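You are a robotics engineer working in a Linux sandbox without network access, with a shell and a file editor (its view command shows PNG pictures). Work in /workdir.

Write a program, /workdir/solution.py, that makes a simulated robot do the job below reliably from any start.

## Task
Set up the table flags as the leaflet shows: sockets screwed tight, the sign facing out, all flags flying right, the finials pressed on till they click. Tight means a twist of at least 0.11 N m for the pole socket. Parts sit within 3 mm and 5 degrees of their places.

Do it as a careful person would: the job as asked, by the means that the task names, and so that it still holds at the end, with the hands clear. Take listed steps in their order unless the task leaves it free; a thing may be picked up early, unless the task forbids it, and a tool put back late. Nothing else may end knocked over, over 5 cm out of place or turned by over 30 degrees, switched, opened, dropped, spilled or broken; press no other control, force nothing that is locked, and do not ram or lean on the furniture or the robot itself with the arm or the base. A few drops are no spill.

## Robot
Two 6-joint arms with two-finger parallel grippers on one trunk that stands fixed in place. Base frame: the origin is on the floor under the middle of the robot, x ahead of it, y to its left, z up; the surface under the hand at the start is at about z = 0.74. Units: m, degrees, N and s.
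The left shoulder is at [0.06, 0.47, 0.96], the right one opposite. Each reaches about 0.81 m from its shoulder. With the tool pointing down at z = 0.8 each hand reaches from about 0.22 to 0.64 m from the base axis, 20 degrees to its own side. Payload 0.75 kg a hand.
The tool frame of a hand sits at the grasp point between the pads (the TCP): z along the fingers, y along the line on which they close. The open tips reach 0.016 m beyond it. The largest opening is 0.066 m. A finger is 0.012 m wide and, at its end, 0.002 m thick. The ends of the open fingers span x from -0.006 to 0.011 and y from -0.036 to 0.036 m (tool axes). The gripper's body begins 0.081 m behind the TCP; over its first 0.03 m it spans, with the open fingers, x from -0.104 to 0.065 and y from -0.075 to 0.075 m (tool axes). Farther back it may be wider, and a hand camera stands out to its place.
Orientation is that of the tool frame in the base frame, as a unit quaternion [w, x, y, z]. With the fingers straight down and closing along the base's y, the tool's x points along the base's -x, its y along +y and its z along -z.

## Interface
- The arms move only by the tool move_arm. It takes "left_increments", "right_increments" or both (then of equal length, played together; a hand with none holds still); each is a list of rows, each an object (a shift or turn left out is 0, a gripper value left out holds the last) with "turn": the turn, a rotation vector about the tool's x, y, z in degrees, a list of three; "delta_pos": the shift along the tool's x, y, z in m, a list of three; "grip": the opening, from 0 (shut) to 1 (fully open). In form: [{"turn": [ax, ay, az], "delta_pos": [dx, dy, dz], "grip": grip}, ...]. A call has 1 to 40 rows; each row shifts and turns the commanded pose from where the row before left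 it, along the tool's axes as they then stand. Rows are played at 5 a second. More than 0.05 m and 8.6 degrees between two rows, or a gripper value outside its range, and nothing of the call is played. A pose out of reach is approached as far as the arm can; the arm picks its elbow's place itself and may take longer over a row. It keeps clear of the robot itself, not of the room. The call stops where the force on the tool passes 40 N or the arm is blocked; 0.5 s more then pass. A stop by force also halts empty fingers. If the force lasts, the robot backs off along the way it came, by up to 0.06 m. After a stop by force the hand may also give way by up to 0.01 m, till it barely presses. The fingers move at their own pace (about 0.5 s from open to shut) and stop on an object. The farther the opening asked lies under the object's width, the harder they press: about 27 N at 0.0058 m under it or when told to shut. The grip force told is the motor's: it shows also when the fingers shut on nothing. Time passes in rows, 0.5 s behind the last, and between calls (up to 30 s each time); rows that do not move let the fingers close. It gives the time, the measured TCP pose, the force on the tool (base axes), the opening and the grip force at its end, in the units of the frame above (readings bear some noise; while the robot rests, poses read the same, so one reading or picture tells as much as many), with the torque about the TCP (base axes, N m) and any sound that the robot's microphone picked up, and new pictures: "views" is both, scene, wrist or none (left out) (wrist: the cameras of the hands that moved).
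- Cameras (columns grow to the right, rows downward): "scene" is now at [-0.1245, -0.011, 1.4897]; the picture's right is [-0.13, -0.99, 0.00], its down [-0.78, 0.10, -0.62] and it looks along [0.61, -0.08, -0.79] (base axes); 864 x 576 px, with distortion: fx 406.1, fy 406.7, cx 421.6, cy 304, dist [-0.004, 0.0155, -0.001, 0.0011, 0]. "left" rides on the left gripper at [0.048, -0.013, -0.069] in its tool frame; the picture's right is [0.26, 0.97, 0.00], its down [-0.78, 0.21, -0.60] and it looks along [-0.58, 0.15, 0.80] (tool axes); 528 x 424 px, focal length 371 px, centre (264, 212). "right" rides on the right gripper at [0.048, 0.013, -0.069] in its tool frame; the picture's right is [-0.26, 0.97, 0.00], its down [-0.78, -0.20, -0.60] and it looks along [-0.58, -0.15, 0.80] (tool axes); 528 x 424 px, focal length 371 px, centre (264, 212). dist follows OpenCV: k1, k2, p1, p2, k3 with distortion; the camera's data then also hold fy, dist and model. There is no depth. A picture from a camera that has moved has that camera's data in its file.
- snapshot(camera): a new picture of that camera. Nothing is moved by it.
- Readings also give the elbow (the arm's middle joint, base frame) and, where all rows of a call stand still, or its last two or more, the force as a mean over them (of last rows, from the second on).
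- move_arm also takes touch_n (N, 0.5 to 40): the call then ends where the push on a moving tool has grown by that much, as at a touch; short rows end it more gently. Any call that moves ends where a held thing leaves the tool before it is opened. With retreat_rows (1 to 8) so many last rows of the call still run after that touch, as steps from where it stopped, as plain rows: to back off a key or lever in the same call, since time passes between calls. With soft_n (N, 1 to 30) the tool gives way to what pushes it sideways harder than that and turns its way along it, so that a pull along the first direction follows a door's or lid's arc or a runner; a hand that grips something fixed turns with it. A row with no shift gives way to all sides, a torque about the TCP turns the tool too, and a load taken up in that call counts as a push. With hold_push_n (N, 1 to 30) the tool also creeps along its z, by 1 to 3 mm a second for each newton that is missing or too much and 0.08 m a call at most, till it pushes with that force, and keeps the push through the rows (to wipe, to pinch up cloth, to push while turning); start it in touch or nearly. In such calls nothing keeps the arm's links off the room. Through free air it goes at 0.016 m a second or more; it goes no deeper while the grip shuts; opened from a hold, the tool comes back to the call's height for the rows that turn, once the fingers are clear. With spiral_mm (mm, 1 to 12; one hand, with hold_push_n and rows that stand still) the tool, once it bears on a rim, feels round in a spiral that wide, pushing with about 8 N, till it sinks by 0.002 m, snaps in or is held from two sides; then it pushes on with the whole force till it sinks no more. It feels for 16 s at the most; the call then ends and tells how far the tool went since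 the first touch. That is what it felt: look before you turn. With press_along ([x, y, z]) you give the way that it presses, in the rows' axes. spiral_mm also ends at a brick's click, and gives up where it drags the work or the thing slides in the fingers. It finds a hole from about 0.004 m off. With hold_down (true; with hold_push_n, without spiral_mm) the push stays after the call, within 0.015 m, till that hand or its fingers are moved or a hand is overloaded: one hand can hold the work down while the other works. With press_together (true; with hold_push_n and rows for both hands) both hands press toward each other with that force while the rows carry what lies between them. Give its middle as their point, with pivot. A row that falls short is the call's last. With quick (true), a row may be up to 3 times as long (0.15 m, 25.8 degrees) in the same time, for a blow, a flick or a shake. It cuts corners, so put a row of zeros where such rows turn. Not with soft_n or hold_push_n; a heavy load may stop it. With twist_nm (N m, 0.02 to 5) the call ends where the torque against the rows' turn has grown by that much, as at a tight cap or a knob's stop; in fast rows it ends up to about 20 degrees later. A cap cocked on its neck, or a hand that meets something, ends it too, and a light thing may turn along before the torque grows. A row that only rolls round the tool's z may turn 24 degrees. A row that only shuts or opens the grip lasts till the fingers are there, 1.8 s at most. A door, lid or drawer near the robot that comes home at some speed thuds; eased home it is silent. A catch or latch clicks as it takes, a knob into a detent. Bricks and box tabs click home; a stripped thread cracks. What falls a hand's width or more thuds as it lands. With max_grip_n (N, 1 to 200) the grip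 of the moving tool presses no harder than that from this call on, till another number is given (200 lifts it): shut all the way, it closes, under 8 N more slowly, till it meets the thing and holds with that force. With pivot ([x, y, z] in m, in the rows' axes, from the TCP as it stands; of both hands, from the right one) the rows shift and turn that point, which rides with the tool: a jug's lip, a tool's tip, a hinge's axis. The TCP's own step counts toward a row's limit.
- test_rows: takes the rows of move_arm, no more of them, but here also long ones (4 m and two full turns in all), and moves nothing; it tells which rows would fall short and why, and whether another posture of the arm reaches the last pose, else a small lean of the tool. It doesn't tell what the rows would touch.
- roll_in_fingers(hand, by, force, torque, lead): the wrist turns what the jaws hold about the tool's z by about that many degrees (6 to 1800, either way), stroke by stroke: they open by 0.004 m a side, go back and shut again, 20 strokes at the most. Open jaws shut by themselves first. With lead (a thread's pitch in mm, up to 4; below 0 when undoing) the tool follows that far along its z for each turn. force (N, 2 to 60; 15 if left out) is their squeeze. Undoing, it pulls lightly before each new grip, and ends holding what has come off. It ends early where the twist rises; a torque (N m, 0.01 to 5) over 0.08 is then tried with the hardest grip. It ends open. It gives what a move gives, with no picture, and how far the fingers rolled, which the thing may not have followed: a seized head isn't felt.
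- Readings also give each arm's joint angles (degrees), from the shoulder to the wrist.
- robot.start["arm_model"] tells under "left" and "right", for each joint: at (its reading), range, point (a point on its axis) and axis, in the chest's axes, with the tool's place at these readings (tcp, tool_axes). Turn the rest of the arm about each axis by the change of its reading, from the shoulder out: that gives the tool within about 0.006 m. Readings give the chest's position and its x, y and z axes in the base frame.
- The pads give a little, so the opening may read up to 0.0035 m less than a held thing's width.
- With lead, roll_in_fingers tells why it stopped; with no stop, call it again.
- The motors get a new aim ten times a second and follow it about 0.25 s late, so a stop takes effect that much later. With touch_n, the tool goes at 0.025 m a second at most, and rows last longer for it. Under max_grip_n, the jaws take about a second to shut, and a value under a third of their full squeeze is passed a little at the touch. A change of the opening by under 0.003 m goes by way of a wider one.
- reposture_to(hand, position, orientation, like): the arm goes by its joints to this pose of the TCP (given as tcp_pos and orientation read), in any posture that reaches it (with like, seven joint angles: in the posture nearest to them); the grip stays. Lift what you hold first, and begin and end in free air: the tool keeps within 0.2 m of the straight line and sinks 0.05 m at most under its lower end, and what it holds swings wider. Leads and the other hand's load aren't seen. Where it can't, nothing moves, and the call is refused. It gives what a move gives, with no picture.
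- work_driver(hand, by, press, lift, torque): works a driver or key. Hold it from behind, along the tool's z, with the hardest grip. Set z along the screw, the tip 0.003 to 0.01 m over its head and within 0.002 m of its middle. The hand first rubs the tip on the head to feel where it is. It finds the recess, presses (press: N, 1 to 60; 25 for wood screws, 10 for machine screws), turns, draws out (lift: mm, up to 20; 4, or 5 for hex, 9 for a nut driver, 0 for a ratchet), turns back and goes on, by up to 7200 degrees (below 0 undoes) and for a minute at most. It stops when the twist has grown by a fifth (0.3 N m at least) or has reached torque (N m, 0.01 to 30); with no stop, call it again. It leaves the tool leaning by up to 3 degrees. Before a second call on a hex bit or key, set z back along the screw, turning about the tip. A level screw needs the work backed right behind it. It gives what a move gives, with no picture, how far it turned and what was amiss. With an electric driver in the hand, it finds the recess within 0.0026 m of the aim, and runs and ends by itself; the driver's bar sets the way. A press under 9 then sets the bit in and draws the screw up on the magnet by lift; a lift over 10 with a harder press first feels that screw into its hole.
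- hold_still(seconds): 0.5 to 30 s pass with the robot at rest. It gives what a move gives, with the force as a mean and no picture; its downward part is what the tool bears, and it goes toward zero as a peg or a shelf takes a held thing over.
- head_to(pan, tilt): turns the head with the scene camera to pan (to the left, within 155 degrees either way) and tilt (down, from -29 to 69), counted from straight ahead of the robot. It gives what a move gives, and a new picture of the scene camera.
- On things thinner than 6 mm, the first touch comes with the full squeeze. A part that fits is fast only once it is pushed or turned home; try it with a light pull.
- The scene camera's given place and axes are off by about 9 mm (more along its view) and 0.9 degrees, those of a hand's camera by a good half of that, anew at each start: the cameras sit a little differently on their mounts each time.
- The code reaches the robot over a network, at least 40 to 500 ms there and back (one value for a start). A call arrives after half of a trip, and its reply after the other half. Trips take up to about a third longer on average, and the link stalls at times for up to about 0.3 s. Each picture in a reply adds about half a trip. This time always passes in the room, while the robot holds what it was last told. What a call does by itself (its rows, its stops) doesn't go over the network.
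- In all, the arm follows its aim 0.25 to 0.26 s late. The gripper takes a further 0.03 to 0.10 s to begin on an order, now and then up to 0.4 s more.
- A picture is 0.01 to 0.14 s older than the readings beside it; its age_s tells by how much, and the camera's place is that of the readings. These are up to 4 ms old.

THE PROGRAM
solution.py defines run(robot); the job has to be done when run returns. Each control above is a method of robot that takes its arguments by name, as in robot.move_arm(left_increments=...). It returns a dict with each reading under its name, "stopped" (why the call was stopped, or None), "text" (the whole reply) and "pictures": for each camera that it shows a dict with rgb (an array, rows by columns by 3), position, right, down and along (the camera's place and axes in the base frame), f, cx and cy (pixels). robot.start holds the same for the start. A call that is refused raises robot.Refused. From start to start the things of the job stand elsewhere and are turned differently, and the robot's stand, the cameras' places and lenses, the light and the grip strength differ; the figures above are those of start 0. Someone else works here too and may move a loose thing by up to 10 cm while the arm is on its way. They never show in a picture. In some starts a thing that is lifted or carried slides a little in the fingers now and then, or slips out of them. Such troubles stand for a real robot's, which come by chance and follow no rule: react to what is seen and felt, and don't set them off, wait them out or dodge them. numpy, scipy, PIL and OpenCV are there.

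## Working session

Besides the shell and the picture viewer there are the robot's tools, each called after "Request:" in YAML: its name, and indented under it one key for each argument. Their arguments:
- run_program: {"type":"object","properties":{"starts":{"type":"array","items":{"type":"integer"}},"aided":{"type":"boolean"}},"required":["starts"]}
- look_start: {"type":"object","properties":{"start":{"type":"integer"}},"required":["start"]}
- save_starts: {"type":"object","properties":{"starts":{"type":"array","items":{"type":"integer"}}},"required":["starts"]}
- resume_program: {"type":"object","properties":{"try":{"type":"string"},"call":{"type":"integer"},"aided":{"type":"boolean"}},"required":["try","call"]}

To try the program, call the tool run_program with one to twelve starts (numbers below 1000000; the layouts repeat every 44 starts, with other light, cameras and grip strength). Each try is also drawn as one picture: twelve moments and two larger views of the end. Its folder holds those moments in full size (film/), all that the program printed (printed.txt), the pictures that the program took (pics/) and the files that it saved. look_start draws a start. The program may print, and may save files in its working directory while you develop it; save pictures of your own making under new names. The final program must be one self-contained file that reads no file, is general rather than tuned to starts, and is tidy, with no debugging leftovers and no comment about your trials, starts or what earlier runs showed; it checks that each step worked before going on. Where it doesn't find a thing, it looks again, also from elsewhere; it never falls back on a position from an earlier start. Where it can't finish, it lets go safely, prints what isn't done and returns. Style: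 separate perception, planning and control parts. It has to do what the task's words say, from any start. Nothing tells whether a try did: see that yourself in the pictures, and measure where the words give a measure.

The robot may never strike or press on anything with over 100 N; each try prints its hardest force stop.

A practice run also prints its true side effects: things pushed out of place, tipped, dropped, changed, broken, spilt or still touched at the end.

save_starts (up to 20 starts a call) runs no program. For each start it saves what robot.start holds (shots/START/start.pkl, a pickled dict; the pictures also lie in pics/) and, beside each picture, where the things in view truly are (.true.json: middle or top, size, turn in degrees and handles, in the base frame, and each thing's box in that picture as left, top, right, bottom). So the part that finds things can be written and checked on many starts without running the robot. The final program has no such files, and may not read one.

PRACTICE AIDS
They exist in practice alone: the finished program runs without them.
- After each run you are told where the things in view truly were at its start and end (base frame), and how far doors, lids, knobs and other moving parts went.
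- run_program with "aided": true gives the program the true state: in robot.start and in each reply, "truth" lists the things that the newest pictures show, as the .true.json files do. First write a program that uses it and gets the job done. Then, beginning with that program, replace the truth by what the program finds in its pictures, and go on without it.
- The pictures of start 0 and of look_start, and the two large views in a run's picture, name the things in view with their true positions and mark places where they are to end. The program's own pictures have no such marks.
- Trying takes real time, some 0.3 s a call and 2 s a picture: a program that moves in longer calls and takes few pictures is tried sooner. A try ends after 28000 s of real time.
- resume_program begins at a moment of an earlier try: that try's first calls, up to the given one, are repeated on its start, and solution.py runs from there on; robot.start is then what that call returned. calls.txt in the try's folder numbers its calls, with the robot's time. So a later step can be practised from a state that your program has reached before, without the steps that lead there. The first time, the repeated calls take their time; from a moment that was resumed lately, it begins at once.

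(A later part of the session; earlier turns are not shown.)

```bash
cd /workdir && cat dev/p2z_survey.py dev/p3_planning.py
```

```text
# ---- finding a hand camera's place, the board and the loose parts ----

def fit_mount(shots, guess):
    """A camera's pose on its hand, from (view, opening) pairs that show the fingers. Its depth is known least."""
    def tried(mount):
        sights = [Sight(view, [[finger] for finger in fingers(opening)], inverse(mount)) for view, opening in shots]
        fit = fit_pose(sights, np.eye(4), seen_from(mount, spread(np.array([3.5, 3.5, 6]), 0.35)), tries=6)
        return replace(fit, pose=inverse(fit.pose) @ mount)

    return best_fit(tried(guess @ pose([0, 0, depth * MM])) for depth in (0, -9, 9, -18, 18))


def find_board(view):
    """The board's pose in the base frame, from a picture of the scene camera, or None. Sets the view's pose."""
    pieces = [(BOARD, 1.0), (PLINTH, 1.0), (SLOT_RIM, 0.5)]
    best = -np.inf, None
    for x, y, yaw in product((0.35, 0.45, 0.55), (-0.2, -0.1, 0, 0.1), (-8, -4, 0, 4, 8)):
        where = pose([x, y, 0], turn_z(yaw * DEG))
        shifts = np.array(list(product(np.arange(-5, 5.1, 1), np.arange(-5, 5.1, 1), [0]))) * 0.01
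        score = np.zeros(len(shifts))
        for solids, weight in pieces:
            for tone, points, normals in view.outline(solids, inverse(view.told) @ where, step=12.0):
                pixels = view.pixels(points + (shifts @ view.told[:3, :3])[:, None])
                edge = contrast(tone, view.colours(pixels - 4 * normals), view.colours(pixels + 4 * normals))
                score += weight * edge.mean(1)
        best = max(best, (score.max(), shifted(where, shifts[score.argmax()])), key=lambda entry: entry[0])
    guess = best[1]
    doubt = (spread(np.array([8, 8, 1]), np.array([0.1, 0.1, 2.5]))
             + seen_from(inverse(guess) @ view.told, spread(9, 0.7)))
    groups = [BOARD, PLINTH, SLOT_RIM] + [[solid] for solid in WOODWORK[:3]]
    fit = fit_pose([Sight(view, groups, inverse(view.told))], guess, doubt, tries=4)
    if fit.support < 0.4:
        return None
    view.pose = inverse(fit.pose) @ view.told
    level = turn_between(fit.pose[:3, 2], UP)
    origin = view.told[:3, 3] + level @ (fit.pose[:3, 3] - view.told[:3, 3])
    return pose(origin * [1, 1, 0], level @ fit.pose[:3, :3])


def find_shove(view):
    """How the plinth has slid and turned from where it should stand in a view, or None if it hardly has."""
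    doubt = seen_from(pose([0.06, 0, BOARD_Z]), spread(np.array([15, 15, 0.01]), np.array([0.001, 0.001, 5])))
    fit = fit_pose([Sight(view, [PLINTH, SLOT_RIM], inverse(view.pose))], np.eye(4), doubt, tries=6)
    log('  shove %.2f' % fit.support, mm(carry(fit.pose, np.array(STUDS)) - STUDS).tolist())  #dev
    if fit.support > 0.55 and max(np.linalg.norm(carry(fit.pose, stud) - stud) for stud in STUDS) > 0.006:
        return fit.pose
    return None


BOARD_COLOUR = np.array([73, 77, 79])
# For each colour: its hue and how far that may stray, in degrees, and its usual saturation.
PAINTS = {'brass': (44, 16, 0.5), 'teal': (177, 25, 0.55), 'orange': (25, 10, 0.7), 'purple': (275, 35, 0.35),
          'red': (6, 14, 0.5)}
PAINTED = {'socket': SHAPES['socket'], 'finial': SHAPES['finial'], 'pole': SHAPES['pole'][:1],
           'flag': SHAPES['flag'][1:], 'sign': SHAPES['sign']}
SEARCHED = [block((-300, 165), (-540, 560), (740, 790)), block((-300, 100), (-420, 0), (740, 825))]


def surface_z(spot):
    """The height of what a loose part rests on at this spot."""
    solid = FURNITURE[:3]
    return solid[((solid[:, 0, :2] < spot[:2]) & (spot[:2] < solid[:, 1, :2])).all(1), 1, 2].max(initial=TABLE_Z)


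def resting_poses(kind):
    """The ways in which a part can stand or lie, with the middle of its paint over the origin."""
    turns = [turn_z(yaw * DEG) for yaw in {'flag': range(0, 360, 10), 'sign': range(-90, 90, 10)}.get(kind, [0])]
    if kind in ROUND:
        turns += [turn_z(yaw * DEG) @ turn_y(np.pi / 2) for yaw in range(0, 360, 10 if kind == 'pole' else 30)]
    points = np.concatenate([solid.points for solid in SHAPES[kind]])
    paint = np.concatenate([solid.points for solid in PAINTED[kind]])
    middle = (paint.min(0) + paint.max(0)) / 2
    return [(pose(np.r_[-(r @ middle)[:2], -(points @ r[2]).min()], r), middle) for r in turns]


class Survey:
    """Finds the loose parts by their colours in a picture of the scene camera."""

    def __init__(self, view, board):
        self.view, self.to_camera = view, inverse(view.pose)
        grey = np.median(view.smooth[self.mask([BOARD[0].at(board)]) > 0], axis=0)
        balanced = view.smooth * (BOARD_COLOUR / grey / 255).astype(np.float32)
        self.hue, self.saturation, _ = cv2.split(cv2.cvtColor(balanced, cv2.COLOR_RGB2HSV))
        self.open = self.mask([solid.at(board) for solid in SEARCHED])
        self.explain(SLOT_RIM + [solid.at(board) for solid in WOODWORK])

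    def mask(self, solids):
        """How much of each pixel the solids cover."""
        result = np.zeros(self.view.size[::-1], np.uint8)
        for solid in solids:
            corners = self.view.pixels(self.view.hull(carry(self.to_camera, solid.points)))
            cv2.fillConvexPoly(result, np.round(corners * 16).astype(np.int32), 1, shift=4)
        return result.astype(np.float32)

    def explain(self, solids):
        """Takes what is known out of the search."""
        self.open *= 1 - cv2.dilate(self.mask(solids), np.ones((3, 3)))

    def paint(self, colour):
        hue, stray, usual = PAINTS[colour]
        return (np.abs((self.hue - hue + 180) % 360 - 180) < stray) * np.clip(4 * self.saturation / usual - 2.6, 0, 1)

    def shows(self, part):
        """The share of a part's paint that is seen where the part should be."""
        mask = self.mask([solid.at(part.pose) for solid in PAINTED[part.kind]])
        return (mask * self.paint(part.colour)).sum() / max(mask.sum(), 1)

    def match(self, kind, paint, pixel, rest, middle):
        """Slides one resting pose's silhouette round a pixel: (how well it covers the paint, pose)."""
        height, spot = carry(rest, middle)[2], np.array([0, 0, BOARD_Z])
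        for _ in range(2):
            spot = self.view.on_level(pixel, surface_z(spot) + height)
        where = shifted(rest, spot - height * UP)
        mask = self.mask([solid.at(where) for solid in PAINTED[kind]])
        x, y, w, h = cv2.boundingRect(mask.astype(np.uint8))
        reach = 10
        if min(x, y) < reach + 2 or (self.view.size - [x + w, y + h]).min() < reach + 2:
            return 0.0, where
        shape = mask[y - 2:y + h + 2, x - 2:x + w + 2]
        window = np.s_[y - 2 - reach:y + h + 2 + reach, x - 2 - reach:x + w + 2 + reach]
        inside, around, known = (cv2.matchTemplate(image[window], template, cv2.TM_CCORR) for image, template in (
            (paint, shape), (paint, cv2.dilate(shape, np.ones((5, 5))) - shape), (1 - self.open, shape)))
        score = inside / (shape.sum() - 0.5 * known + around) * (0.88 + 0.12 * rest[2, 2])
        _, best, _, place = cv2.minMaxLoc(score)
        return best, shifted(where, self.view.on_level(pixel + np.array(place) - reach, spot[2]) - spot)

    def search(self, kind, colour):
        """The likeliest pose for a part that is not yet accounted for, or None. A pole has little paint to go by."""
        paint = (self.paint(colour) * self.open).astype(np.float32)
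        _, _, stats, pixels = cv2.connectedComponentsWithStats((paint > 0.5).astype(np.uint8))
        found = [self.match(kind, paint, pixel, *rest) for pixel in pixels[1:][stats[1:, cv2.CC_STAT_AREA] >= 8]
                 for rest in resting_poses(kind)]
        found = sorted(found, key=lambda entry: -entry[0])
        if not found or found[0][0] < 0.25:
            return None
        if kind in SET_DOWN:
            return found[0][1]
        sight = Sight(self.view, [SHAPES[kind]], self.to_camera)
        count, share = (300, 0.3) if kind == 'pole' else (40, 0.7)
        best = best_fit(refine([sight], where, where, resting_doubt(where, 4, 4), (3.5, 2.5, 2.5))
                        for score, where in found[:count] if score > share * found[0][0])
        return best.pose if kind != 'pole' or best.support > 0.5 else None


def identify(view, kind, spot):
    """How a round part stands or lies near a spot, from a close picture."""
    sight, fits = Sight(view, [SHAPES[kind]], inverse(view.pose)), []
    for rest, _ in resting_poses(kind):
        where = shifted(rest, np.r_[spot[:2], surface_z(spot)])
        doubt = resting_doubt(where, 8, 1, 2, 1) if rest[2, 2] > 0.5 else resting_doubt(where, 8, 12, 4, 12)
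        middle = pose(HEIGHT[kind] / 2 * UP)
        fits.append(fit_pose([sight], where, seen_from(middle, doubt), tries=2))
    return max(fits, key=lambda fit: fit.score * fit.support)


def resting_doubt(where, shift, yaw, lift=0.5, tilt=0.3):
    """The covariance, in its own frame, of a part that may have slid and turned on its surface."""
    level = spread(np.array([shift, shift, lift]), np.array([tilt, tilt, yaw]))
    return seen_from(pose(rotation=where[:3, :3].T), level)


# ======================================================================================
# Planning
# ======================================================================================

# ---- the arms ----

JOINT_LOW = np.array([-170, -95, 20, -165, -100, -168]) * DEG
JOINT_HIGH = np.array([170, 67, 165, 165, 120, 168]) * DEG
JOINT_SAG = np.array([0, 1.08, 0.51, 0.45, 0.4, 0]) * DEG
JOINT_SLACK = np.array([0.26, 0, 0, 0.06, 0.06, 0.3]) * DEG
JOINT_LOADED_SLACK = np.array([0, 0.70, 0.39, 0, 0, 0]) * DEG
JOINT_STIFFNESS = np.array([50, 265, 227, 10, 37, 10.0])
ROBOT_DECK = np.array([(-1, -1, 0), (0.19, 1, 0.835)])
UPPER_ARM, FOREARM, HAND_LENGTH = np.array([0.0596, 0, 0.3]), 0.3, 0.1997


def grip_axes(heading, lean):
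    """Tool axes for fingers that close level and lean from straight down toward the heading."""
    return turn_z(heading) @ turn_y(-lean) @ np.diag([-1.0, 1.0, -1.0])


class Linkage:
    """The nominal kinematics of one arm in the robot's base frame."""

    def __init__(self, side):
        self.sign = -1 if side == 'left' else 1
        self.shoulder = np.array([0.06, -0.47 * self.sign, 0.96])

    def chain(self, q):
        """The tool's pose, a point on each joint's axis, and these axes."""
        waist = turn_z(self.sign * q[0])
        fore = waist @ turn_y(q[1] + q[2])
        rolled = fore @ turn_z(self.sign * q[3])
        tool = rolled @ turn_y(q[4]) @ turn_z(self.sign * q[5])
        elbow = self.shoulder + waist @ turn_y(q[1]) @ UPPER_ARM
        wrist = elbow + FOREARM * fore[:, 2]
        points = np.array([self.shoulder, self.shoulder, elbow, wrist, wrist, wrist])
        axes = np.array([self.sign * UP, waist[:, 1], waist[:, 1], self.sign * fore[:, 2], rolled[:, 1],
                         self.sign * tool[:, 2]])
        return pose(wrist + HAND_LENGTH * tool[:, 2], tool), points, axes

    def tool(self, q):
        return self.chain(q)[0]

    def jacobian(self, q, point=(0, 0, 0)):
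        """The shift of a point on the tool and the tool's turn, in base axes, for each joint's turn."""
        tool, points, axes = self.chain(q)
        return np.r_[np.cross(axes, carry(tool, point) - points).T, axes.T]

    def levers(self, q):
        """Roughly, how hard the arm's weight turns each joint."""
        tool, points, axes = self.chain(q)
        middle = points[3] + 0.1 * tool[:3, 2]
        return (np.cross(middle - points, -UP) * axes).sum(1) / [1, 0.5, 0.3, 0.1, 0.1, 1]

    def joints(self, tool):
        """Joint angles for a tool pose, or None where the wrist is out of reach."""
        wrist = tool[:3, 3] - HAND_LENGTH * tool[:3, 2] - self.shoulder
        upper, crook = np.linalg.norm(UPPER_ARM), np.arctan2(UPPER_ARM[0], UPPER_ARM[2])
        cosine = (wrist @ wrist - upper ** 2 - FOREARM ** 2) / (2 * upper * FOREARM)
        if abs(cosine) > 1:
            return None
        bend, waist = np.arccos(cosine), np.arctan2(wrist[1], wrist[0])
        rise = (np.arctan2(np.hypot(wrist[0], wrist[1]), wrist[2])
                - np.arctan2(FOREARM * np.sin(bend), upper + FOREARM * cosine))
        rest = (turn_z(waist) @ turn_y(rise + bend)).T @ tool[:3, :3]
        return np.array([self.sign * waist, rise - crook, bend + crook, self.sign * np.arctan2(rest[1, 2], rest[0, 2]),
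                         np.arccos(np.clip(rest[2, 2], -1, 1)), self.sign * np.arctan2(rest[2, 1], -rest[2, 0])])


class Calibration:
    """Learns from the hand's pictures where the tool truly is for given joint readings.

    A Kalman filter over the base's place, the joints' zeros, their sag and play, and a
    remainder that holds only near the posture of the last picture.
    """
    BASE, ZERO, SAG, PLAY, REST = (slice(k, k + 6) for k in range(0, 30, 6))
    REST_SPREAD = spread(1.0, 0.35)
    PICTURE_SPREAD = spread(0.35, 0.15)

    def __init__(self, linkage, base):
        self.linkage, self.base = linkage, base
        self.state = np.zeros(30)
        deviations = np.r_[[0.010] * 3, [0.006, 0.006, 0.012], np.array([1.2, 1.2, 1.5, 2.5, 2.5, 2.5]) * DEG,
                           np.array([0, 0.5, 0.5, 0.5, 0.5, 0]) * DEG, np.array([0.1, 0.1, 0.1, 0.3, 0.3, 0.3]) * DEG]
        self.covariance = np.diag(np.r_[deviations ** 2, np.diag(self.REST_SPREAD)])
        self.anchor = np.zeros(6)

    def _nearness(self, q):
        return np.exp(-0.5 * np.sum(((q - self.anchor) / ([0.3] * 3 + [0.7] * 3)) ** 2))

    def _bend(self, state, q, drift):
        return state[self.ZERO] + state[self.SAG] * self.linkage.levers(q) + state[self.PLAY] * drift

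    def true_tool(self, q, drift, state=None):
        state = self.state if state is None else state
        return (from_twist(state[self.BASE]) @ self.base @ self.linkage.tool(q + self._bend(state, q, drift))
                @ from_twist(state[self.REST] * self._nearness(q)))

    def joints(self, tool, drift=0.0):
        """The joint readings at which the tool truly has this pose, or None."""
        goal = inverse(from_twist(self.state[self.BASE]) @ self.base) @ tool
        q = self.linkage.joints(goal)
        for _ in range(2):
            if q is None:
                return None
            true = self.linkage.joints(goal @ from_twist(-self.state[self.REST] * self._nearness(q)))
            q = None if true is None else true - self._bend(self.state, q, drift)
        return q

    def predict(self, q, drift):
        """Moves the remainder to this posture; gives the tool's pose and its covariance."""
        fade = np.ones(30)
        fade[self.REST] = self._nearness(q)
        self.state *= fade
        self.covariance *= np.outer(fade, fade)
        self.covariance[self.REST, self.REST] += (1 - fade[-1] ** 2) * self.REST_SPREAD
        self.anchor = q
        tool = self.true_tool(q, drift)
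        self.effect = np.array([to_twist(inverse(tool) @ self.true_tool(q, drift, self.state + 1e-5 * axis))
                                for axis in np.eye(30)]).T / 1e-5
        return tool, self.effect @ self.covariance @ self.effect.T + self.PICTURE_SPREAD

    def loosen(self):
        """Allows for the plinth having crept, since all places are reckoned from it."""
        self.covariance[self.BASE, self.BASE] += spread(np.array([2.0, 2.0, 0]), np.array([0, 0, 0.5]))

    def correct(self, error, before, after):
        """Takes in that a picture moved the predicted pose by error and shrank its covariance."""
        gain = self.covariance @ self.effect.T @ np.linalg.inv(before)
        self.state += gain @ error
        self.covariance -= gain @ (before - after) @ gain.T


# ---- free postures and ways ----

def between(start, goal, count):
    """Poses on the straight way from start to goal, without the start."""
    swing = Rotation.from_matrix(goal[:3, :3] @ start[:3, :3].T).as_rotvec()
    return [pose(start[:3, 3] + share * (goal[:3, 3] - start[:3, 3]), turn(share * swing) @ start[:3, :3])
            for share in np.arange(1, count + 1) / count]


def gap(a, b):
    """Distance and angle between two poses."""
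    twist = to_twist(inverse(a) @ b)
    return np.linalg.norm(twist[:3]), np.linalg.norm(twist[3:])


def hand_beads(opening):
    finger = FINGER_BEADS + [0, opening / 2, 0, 0]
    return np.r_[finger, finger * [1, -1, 1, 1], BODY_BEADS]


def strain(q):
    """Grows near the arm's full stretch, the wrist's dead point and the joints' ends."""
    elbow, forearm, wrist, roll = np.abs(q[2:]) / DEG
    beyond = [(55 - elbow) / 20, (34 - elbow) / 6, (elbow - 145) / 15, (forearm - 90) / 50,
              (30 - wrist) / 15, (11 - wrist) / 1.5, (wrist - 95) / 20, (roll - 120) / 35]
    return np.sum(np.maximum(beyond, 0) ** 2) + 0.05 * (q[3] ** 2 + q[5] ** 2)


def crowding(clearance):
    return np.inf if clearance < 0.001 else 3 * max(0, 1 - clearance / 0.012) ** 2


class Space:
    """Tells which postures and ways are free for one arm, with its hand and load as given.

    Whim adds chance to the costs, so that a step that has failed is tried in another way.
    """
    chance = np.random.default_rng(0)

    def __init__(self, calibration, moving, obstacles, whim=0.0):
        self.calibration, self.moving, self.obstacles, self.whim = calibration, moving, obstacles, whim
        self.boxes = np.r_[FURNITURE, [ROBOT_DECK + calibration.base[:3, 3]]]

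    def posture(self, tool):
        """Joint readings for a tool pose, or None if it is out of range or near the wrist's dead point."""
        q = self.calibration.joints(tool)
        if q is None or (q < JOINT_LOW).any() or (q > JOINT_HIGH).any() or q[4] < 6 * DEG:
            return None
        return q

    def spheres(self, q):
        tool = self.calibration.true_tool(q, 0.0)
        nominal, joints, _ = self.calibration.linkage.chain(q)
        elbow, wrist = carry(tool @ inverse(nominal), joints[2:4])
        return np.r_[carry_beads(tool, self.moving), np.c_[np.linspace(wrist, elbow, 7), np.full(7, 0.035)]]

    def clearance(self, q):
        return self.room(self.spheres(q))

    def room(self, spheres):
        centres, radii = spheres[:, :3], spheres[:, 3:]
        beyond = np.maximum(self.boxes[:, 0] - centres[:, None], centres[:, None] - self.boxes[:, 1])
        to_boxes = np.linalg.norm(np.maximum(beyond, 0), axis=-1) + np.minimum(beyond.max(-1), 0)
        to_beads = cdist(centres, self.obstacles[:, :3]) - self.obstacles[:, 3]
        return min((to_boxes - radii).min(), (to_beads - radii).min())

    def easiest(self, choices, dislike=lambda run: 0.0, keep=0.0):
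        """Of several runs of tool poses, the one with the most ease and room beyond keep: (cost, run)."""
        rated = []
        for run in choices:
            postures = list(takewhile(lambda q: q is not None, map(self.posture, run)))
            if len(postures) == len(run):
                cost = max(map(strain, postures)) + dislike(run) + self.whim * self.chance.random()
                rated.append((cost, postures, run))
        best = np.inf, None
        for cost, postures, run in sorted(rated, key=lambda entry: entry[0]):
            if cost < best[0]:
                cost += crowding(min(map(self.clearance, postures)) - keep)
                best = min(best, (cost, run), key=lambda entry: entry[0])
        return best

    def steps(self, start, goal, length, angle):
        """Evenly spaced postures from start to goal, without the start."""
        linkage = self.calibration.linkage
        sweep = [linkage.tool(q) for q in np.linspace(start, goal, 7)]
        shift, swing = 6 * np.max([gap(a, b) for a, b in zip(sweep, sweep[1:])], axis=0)
        count = int(max(shift / length, swing / angle, np.abs(goal - start).max() / (1.5 * angle))) + 1
        return list(np.linspace(start, goal, count + 1)[1:])

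    def route(self, start, goal, margin=0.02):
        """Postures to pass on the way from start to goal, the goal included, or None."""
        ends = [(self.calibration.true_tool(q, 0.0), self.clearance(q)) for q in (start, goal)]
        known = {}

        def free(a, b):
            key = (a.tobytes(), b.tobytes())
            if key not in known:
                known[key] = all(self.clearance(q) > needed(q) for q in self.steps(a, b, 0.012, 5 * DEG))
            return known[key]

        def needed(q):
            place = self.calibration.true_tool(q, 0.0)[:3, 3]
            near_ends = [0.7 * room - 0.001 + 0.1 * np.linalg.norm(place - tool[:3, 3]) for tool, room in ends]
            return min(margin, *near_ends)

        def lifted(tool):
            back = unit((carry(self.calibration.base, self.calibration.linkage.shoulder) - tool[:3, 3]) * [1, 1, 0])
            offsets = [rise * UP + pull * back for rise in (0, 0.05, 0.1, 0.17, 0.25) for pull in (0, 0.07, 0.15)]
            postures = [self.posture(shifted(tool, offset)) for offset in offsets[1:]]
            return [[]] + [[q] for q in postures if q is not None]

        ways = [[start] + a + b + [goal] for a in lifted(ends[0][0]) for b in lifted(ends[1][0])]
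        for way in sorted(ways, key=lambda way: len(way) * 0.1 + np.abs(np.diff(way, axis=0))[:, :3].sum()):
            if all(free(a, b) for a, b in zip(way, way[1:])):
                return way[1:]
        return None
```

```bash
cd /workdir && cat dev/p4_control.py
```

```text
# ======================================================================================
# Control
# ======================================================================================

# ---- moving an arm ----

TRIM_RATE = np.array([0.3, 0.3, 0.3, 0.2, 0.2, 0.2])
# The rows' small errors add up, so the commanded pose is only well known for so many of them.
ROWS_TRUSTED = 40


class Setback(Exception):
    """A step did not work out; the job may try it again."""


class Lost(Setback):
    """A part is not where it was thought to be, and has to be found anew."""


class Servo:
    """Moves one soft arm by joint angles, allowing for the weight and friction that hold each joint back."""

    def __init__(self, robot, side):
        self.robot, self.side, self.linkage = robot, side, Linkage(side)
        self.read(robot.start)
        self.command, self.command_known, self.rows_played = self.q, False, 0
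        self.drift, self.trim = np.zeros(6), np.zeros((2, 6))
        self.heard_snap = False

    def read(self, reply):
        self.reply = reply
        w, x, y, z = reply[self.side + '_orientation']
        self.told = pose(reply[self.side + '_tcp_pos'], Rotation.from_quat([x, y, z, w]).as_matrix())
        angles = np.delete(reply[self.side + '_joint angles'], 2) * DEG
        miss = self.told[:3, 3] - self.linkage.tool(angles)[:3, 3]
        self.q = angles + np.linalg.lstsq(self.linkage.jacobian(angles)[:3], miss, rcond=0.05)[0]
        self.opening = reply[self.side + '_opening']
        self.force = np.array(reply[self.side + '_ft_force'])

    def lead(self, q, way):
        """How far each joint's aim must lie from its reading for it to turn this way, or to rest."""
        levers = self.linkage.levers(q)
        slack = JOINT_SLACK + JOINT_LOADED_SLACK * np.abs(levers)
        return -JOINT_SAG * levers + way * slack + np.select([way < 0, way > 0], self.trim, self.trim.mean(0))

    def rows_to(self, aims):
        """The rows that take the command through these joint aims."""
        rows, last = [], self.linkage.tool(self.command)
        for aim in map(self.linkage.tool, aims):
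            shift, swing = gap(last, aim)
            for now in between(last, aim, int(max(shift / 0.048, swing / (8.4 * DEG))) + 1):
                step = to_twist(inverse(last) @ now)
                rows.append({'delta_pos': step[:3].tolist(), 'turn': (step[3:] / DEG).tolist()})
                last = now
        return rows

    def take_in(self, reply):
        before = self.q
        self.read(reply)
        self.drift = np.clip(self.drift + (self.q - before) / (0.4 * DEG), -1, 1)
        self.heard_snap |= bool(re.search(r'heard:.*(snap|click)', reply['text']))
        if re.search('now the measured one|out of reach', reply['text']):
            self.command, self.command_known = self.q, False

    def play(self, aims=(), opening=None, **options):
        """Sets the opening, if one is given, then goes through the aims. False if a twist limit ended it."""
        rows = [] if opening is None else [{'grip': float(np.clip(opening / FULL_OPENING, 0, 1))}]
        rows = rows + self.rows_to(aims) or [{}]
        self.command = aims[-1] if len(aims) else self.command
        self.rows_played += len(rows)
        for first in range(0, len(rows), 40):
            try:
                reply = self.robot.move_arm(**{self.side + '_increments': rows[first:first + 40]}, **options)
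            except self.robot.Refused as refusal:
                self.command, self.command_known = self.q, False
                raise Setback(f'the {self.side} arm refused a move: {refusal}') from refusal
            self.take_in(reply)
            stopped = self.reply['stopped']
            if stopped and 'torque grew' in self.reply['text']:
                return False
            if stopped or 'out of reach' in self.reply['text']:
                raise Setback(f'the {self.side} arm was stopped: {stopped or "out of reach"}')
        return True

    def anchor(self):
        """Rows count from the commanded pose, which is not told; this sets it outright."""
        aim = self.command if self.command_known else self.q + self.lead(self.q, np.zeros(6))
        tool = self.linkage.tool(aim)
        with suppress(self.robot.Refused):
            self.take_in(self.robot.reposture_to(
                hand=self.side, position=tool[:3, 3].tolist(), like=np.insert(aim / DEG, 2, 0).tolist(),
                orientation=np.roll(Rotation.from_matrix(tool[:3, :3]).as_quat(), 1).tolist()))
            self.command, self.command_known, self.rows_played = aim, True, 0

    def follow(self, path, bend=0.0, free=True, exact=False, **options):
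        """Goes through joint readings. bend is what a push takes; in free air the friction is learned.

        The motors ignore the last millimetre of a move; an exact one ends in a small roll that wakes them.
        """
        if not self.command_known:
            self.anchor()
        aims, last, way = [], self.q, np.zeros(6)
        for q in path:
            way = np.where(np.abs(q - last) > 0.01 * DEG, np.sign(q - last), way)
            aims.append(q + self.lead(q, way) + bend)
            last = q
        if exact:
            aims.insert(-1, aims[-1] + np.array([0, 0, 0, 0, 0, -1.2 * DEG * (way[5] or 1)]))
        if not self.play(aims, **options):
            return False
        if free:
            short = np.clip(last - self.q, -0.4 * DEG, 0.4 * DEG) * (way != 0) * TRIM_RATE
            self.trim = np.clip(0.98 * self.trim + short * np.where([way < 0, way > 0], 1.0, 0.5), -DEG, DEG)
        return True


class Hand(Servo):
    """One arm with its gripper and camera. It takes and gives true poses."""

    def __init__(self, robot, side, base, parts):
        super().__init__(robot, side)
        self.calibration, self.parts = Calibration(self.linkage, base), parts
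        self.mount = inverse(self.told) @ View(robot.start['pictures'][side]).told
        self.other, self.load, self.in_hand, self.load_width, self.whim = None, None, None, 0.0, 0.0
        self.board = np.eye(4)

    @property
    def home(self):
        sign = self.linkage.sign
        return self.calibration.base @ pose([0.30, -0.40 * sign, 1.08], grip_axes(0.3 * sign, 0))

    @property
    def tool(self):
        return self.calibration.true_tool(self.q, self.drift)

    @property
    def held(self):
        return self.tool @ self.in_hand

    def take_in(self, reply):
        super().take_in(reply)
        if self.load and ('left the tool' in (reply['stopped'] or '') or self.opening < 0.6 * self.load_width - 0.0006):
            part, self.load, self.command, self.command_known = self.load, None, self.q, False
            raise Lost(f'the {part.kind} slipped out of the {self.side} hand')
        if self.load:
            self.load.pose = self.held

    def spheres(self, tool=None):
        """The room that this arm takes, now or with the tool at a pose; the robot wants a margin round its links."""
        q = self.q if tool is None else self.calibration.joints(tool)
        spheres = Space(self.calibration, hand_beads(self.opening), None).spheres(q)
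        spheres[spheres[:, 3] > 0.03, 3] += 0.018
        return spheres

    def space(self, opening=None, ignore=(), loaded=False, also=()):
        """The free space for this hand, bare or with its load."""
        moving = hand_beads(self.opening if opening is None else opening)
        if loaded and self.load:
            moving = np.r_[moving, carry_beads(self.in_hand, BEADS[self.load.kind])]
        obstacles = [part.beads() for part in self.parts if part is not self.load and part not in ignore]
        if self.other not in ignore:
            obstacles.append(self.other.spheres())
        return Space(self.calibration, moving, np.concatenate([FIXED_BEADS, *obstacles, *also]), self.whim)

    # ---- moving ----

    def postures(self, tools):
        """Joint readings for a run of tool poses."""
        path, drift, last = [], self.drift, self.q
        for tool in tools:
            q = self.calibration.joints(tool, drift)
            if q is None or np.abs(q - last).max() > 40 * DEG:
                raise Setback(f'the {self.side} arm cannot follow a straight way')
            drift = np.clip(drift + (q - last) / (0.4 * DEG), -1, 1)
            path.append(q)
            last = q
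        return path

    def slide(self, goal, step=0.012, **options):
        """Moves the tool on a straight line."""
        shift, swing = gap(self.tool, goal)
        count = int(max(shift / step, swing / (6 * DEG))) + 1
        return self.follow(self.postures(between(self.tool, goal, count)), **options)

    def nudge(self, goal, point, push=0.0, exact=True, **options):
        """One small move that puts a point of the tool over its place, and may push it down.

        The big joints stick and land coarsely, so small errors are left to the wrist.
        """
        tool, effect = self.tool, self.linkage.jacobian(self.q, point)
        error = np.r_[carry(goal, point) - carry(tool, point), to_twist(goal @ inverse(tool))[3:]]
        care = 1 / np.array([0.25 * MM, 0.25 * MM, 1.5 * MM, 0.7 * DEG, 0.7 * DEG, 0.7 * DEG])
        used = np.ones(6, bool)
        for _ in range(2):
            rows = effect * used * care[:, None]
            step = np.linalg.solve(rows.T @ rows + np.eye(6) / (4 * DEG) ** 2, rows.T @ (error * care))
            used = np.abs(step) >= np.array([0.15, 0.18, 0.22, 0, 0, 0]) * DEG
        count = int(np.linalg.norm(error[:3]) / 0.004) + 1
        path = list(np.linspace(self.q, self.q + step, count + 1)[1:])
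        return self.follow(path, bend=-push * effect[2] / JOINT_STIFFNESS, exact=exact, **options)

    def settle(self, goal, point=PAD, tolerance=0.001, angle=1.5 * DEG, rounds=4):
        """Corrects the tool's pose till a point that rides with it is over its place."""
        if self.rows_played > ROWS_TRUSTED:
            self.anchor()
        for _ in range(rounds):
            miss = carry(goal, point) - carry(self.tool, point)
            if np.hypot(*miss[:2]) < tolerance and abs(miss[2]) < 0.002 and gap(self.tool, goal)[1] < angle:
                return
            self.nudge(goal, point)

    def travel(self, goal, opening=None):
        """Goes round whatever is in the way to a pose in free air."""
        space = self.space(max(self.opening, opening or 0), loaded=True)
        target = space.posture(goal)
        way = None if target is None else space.route(self.q, target) or space.route(self.q, target, margin=0.006)
        if way is None:
            raise Setback(f'the {self.side} hand has no free way')
        for q in way:
            self.follow(space.steps(self.q, q, 0.03, 7.5 * DEG), opening=opening)
            opening = None
        self.anchor()

    def go_home(self):
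        if gap(self.tool, self.home)[0] > 0.03:
            self.travel(self.home)

    def grip(self, opening, force=200):
        self.play(opening=opening, max_grip_n=force)

    # ---- looking ----

    def finger_solids(self):
        return fingers(self.opening) + fingers(self.opening, KNUCKLE)

    def bare_picture(self):
        self.play(views='wrist')
        return View(self.reply['pictures'][self.side])

    def picture(self):
        """A picture from the hand at rest, with the fingers of both hands as its covers."""
        view = self.bare_picture()
        view.pose = self.tool @ self.mount
        view.covers = ([solid.at(inverse(self.mount)) for solid in self.finger_solids()]
                       + [solid.at(inverse(view.pose) @ self.other.tool) for solid in self.other.finger_solids()])
        return view

    def find_mount(self):
        """Measures the camera's place on the hand from the fingers in its pictures."""
        shots = []
        for opening in (0.046, FULL_OPENING):
            self.grip(opening)
            shots.insert(0, (self.bare_picture(), self.opening))
        fit = fit_mount(shots, self.mount)
        if fit.support > 0.45:
            self.mount = fit.pose
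        return fit

    def landmarks(self, with_board):
        groups = [PLINTH, SLOT_RIM] + [part.solids() for part in self.parts if part.fitted and part.kind == 'socket']
        groups += [[STUD[0].at(pose(stud))] for stud in STUDS
                   if not any(np.linalg.norm(part.foot - stud) < 0.03 for part in self.parts)]
        return groups + [[solid.at(self.board)] for solid in BOARD + WOODWORK if with_board]

    def find_load(self, view):
        """How the load sits in the fingers; where it fits badly, it may have slid in them or been knocked round.

        A flat thing is seen edge on, so it counts as moved only where the picture leaves no doubt.
        """
        kind = self.load.kind
        guess = centred(kind, self.in_hand)
        sight = sight_of(view, kind, guess, inverse(self.mount))

        def fitted(start, slide, swing, tries=3):
            return fit_pose([sight], start, grip_doubt(kind, start, slide, swing), tries)

        if held_flat(kind, guess):
            fit = fitted(guess, 6, 6, tries=6)
            moved = fit.support > 0.7 and fit.score > 1.3 * fitted(guess, 1, 0.7).score
            fit = replace(fit, pose=fit.pose if moved else guess, covariance=grip_doubt(kind, guess, 4, 4))
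        else:
            fit = fitted(guess, 2, 3)
            if fit.support < 0.6:
                fit = best_fit([fit, fitted(guess, 5, 9, tries=6)])
        if fit.support < 0.7:
            knocked = best_fit(fitted(swung(guess, angle * DEG), 5, 9) for angle in (-75, -50, -25, 25, 50, 75))
            if knocked.support > 0.75 and knocked.score > 1.5 * fit.score + 15:
                return knocked
        return fit

    def find_plinth(self, view, tool, afresh):
        """Fits the board's frame as seen from the tool. Afresh, the long edges may match far along themselves."""
        raised = [part for part in self.parts if part.foot[2] > PLINTH_Z - 0.005 and part is not self.load]
        screens = [solid for part in raised if not (part.fitted and part.kind == 'socket') for solid in part.solids()]
        sights = [Sight(view.behind(screens), self.landmarks(with_board=afresh), inverse(self.mount))]
        slides = [(0, y, 0) for y in np.arange(-0.06, 0.061, 0.004) if afresh]
        return fit_pose(sights, inverse(tool), seen_from(tool, view.doubt), slides=slides)

    def look(self, afresh=False):
        """Takes a picture, and measures in it how the load sits and where the hand is by the plinth."""
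        view = self.picture()
        if self.load:
            view.load_fit = self.find_load(view)
            if view.load_fit.good:
                self.in_hand = view.load_fit.pose
            view.covers += [solid.at(inverse(self.mount) @ self.in_hand) for solid in SHAPES[self.load.kind]]
        tool, view.doubt = self.calibration.predict(self.q, self.drift)
        view.fit = self.find_plinth(view, tool, afresh)
        if view.fit.support > 0.45 and view.fit.points > 40:
            before, view.doubt = view.doubt, seen_from(inverse(tool), view.fit.covariance)
            self.calibration.correct(to_twist(inverse(tool) @ inverse(view.fit.pose)), before, view.doubt)
        view.pose = self.tool @ self.mount
        if self.load:
            self.load.pose = self.held
        return view

    def find(self, view, kind, guess, doubt):
        """Fits a part near a guessed pose in one of this hand's pictures."""
        doubt = doubt + seen_from(inverse(guess) @ self.tool, view.doubt)
        view = view.behind([solid for part in self.parts for solid in part.solids()
                            if part.fitted and np.linalg.norm((part.foot - guess[:3, 3])[:2]) > 0.03])
        return fit_pose([sight_of(view, kind, guess, inverse(view.pose))], guess, doubt)
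```

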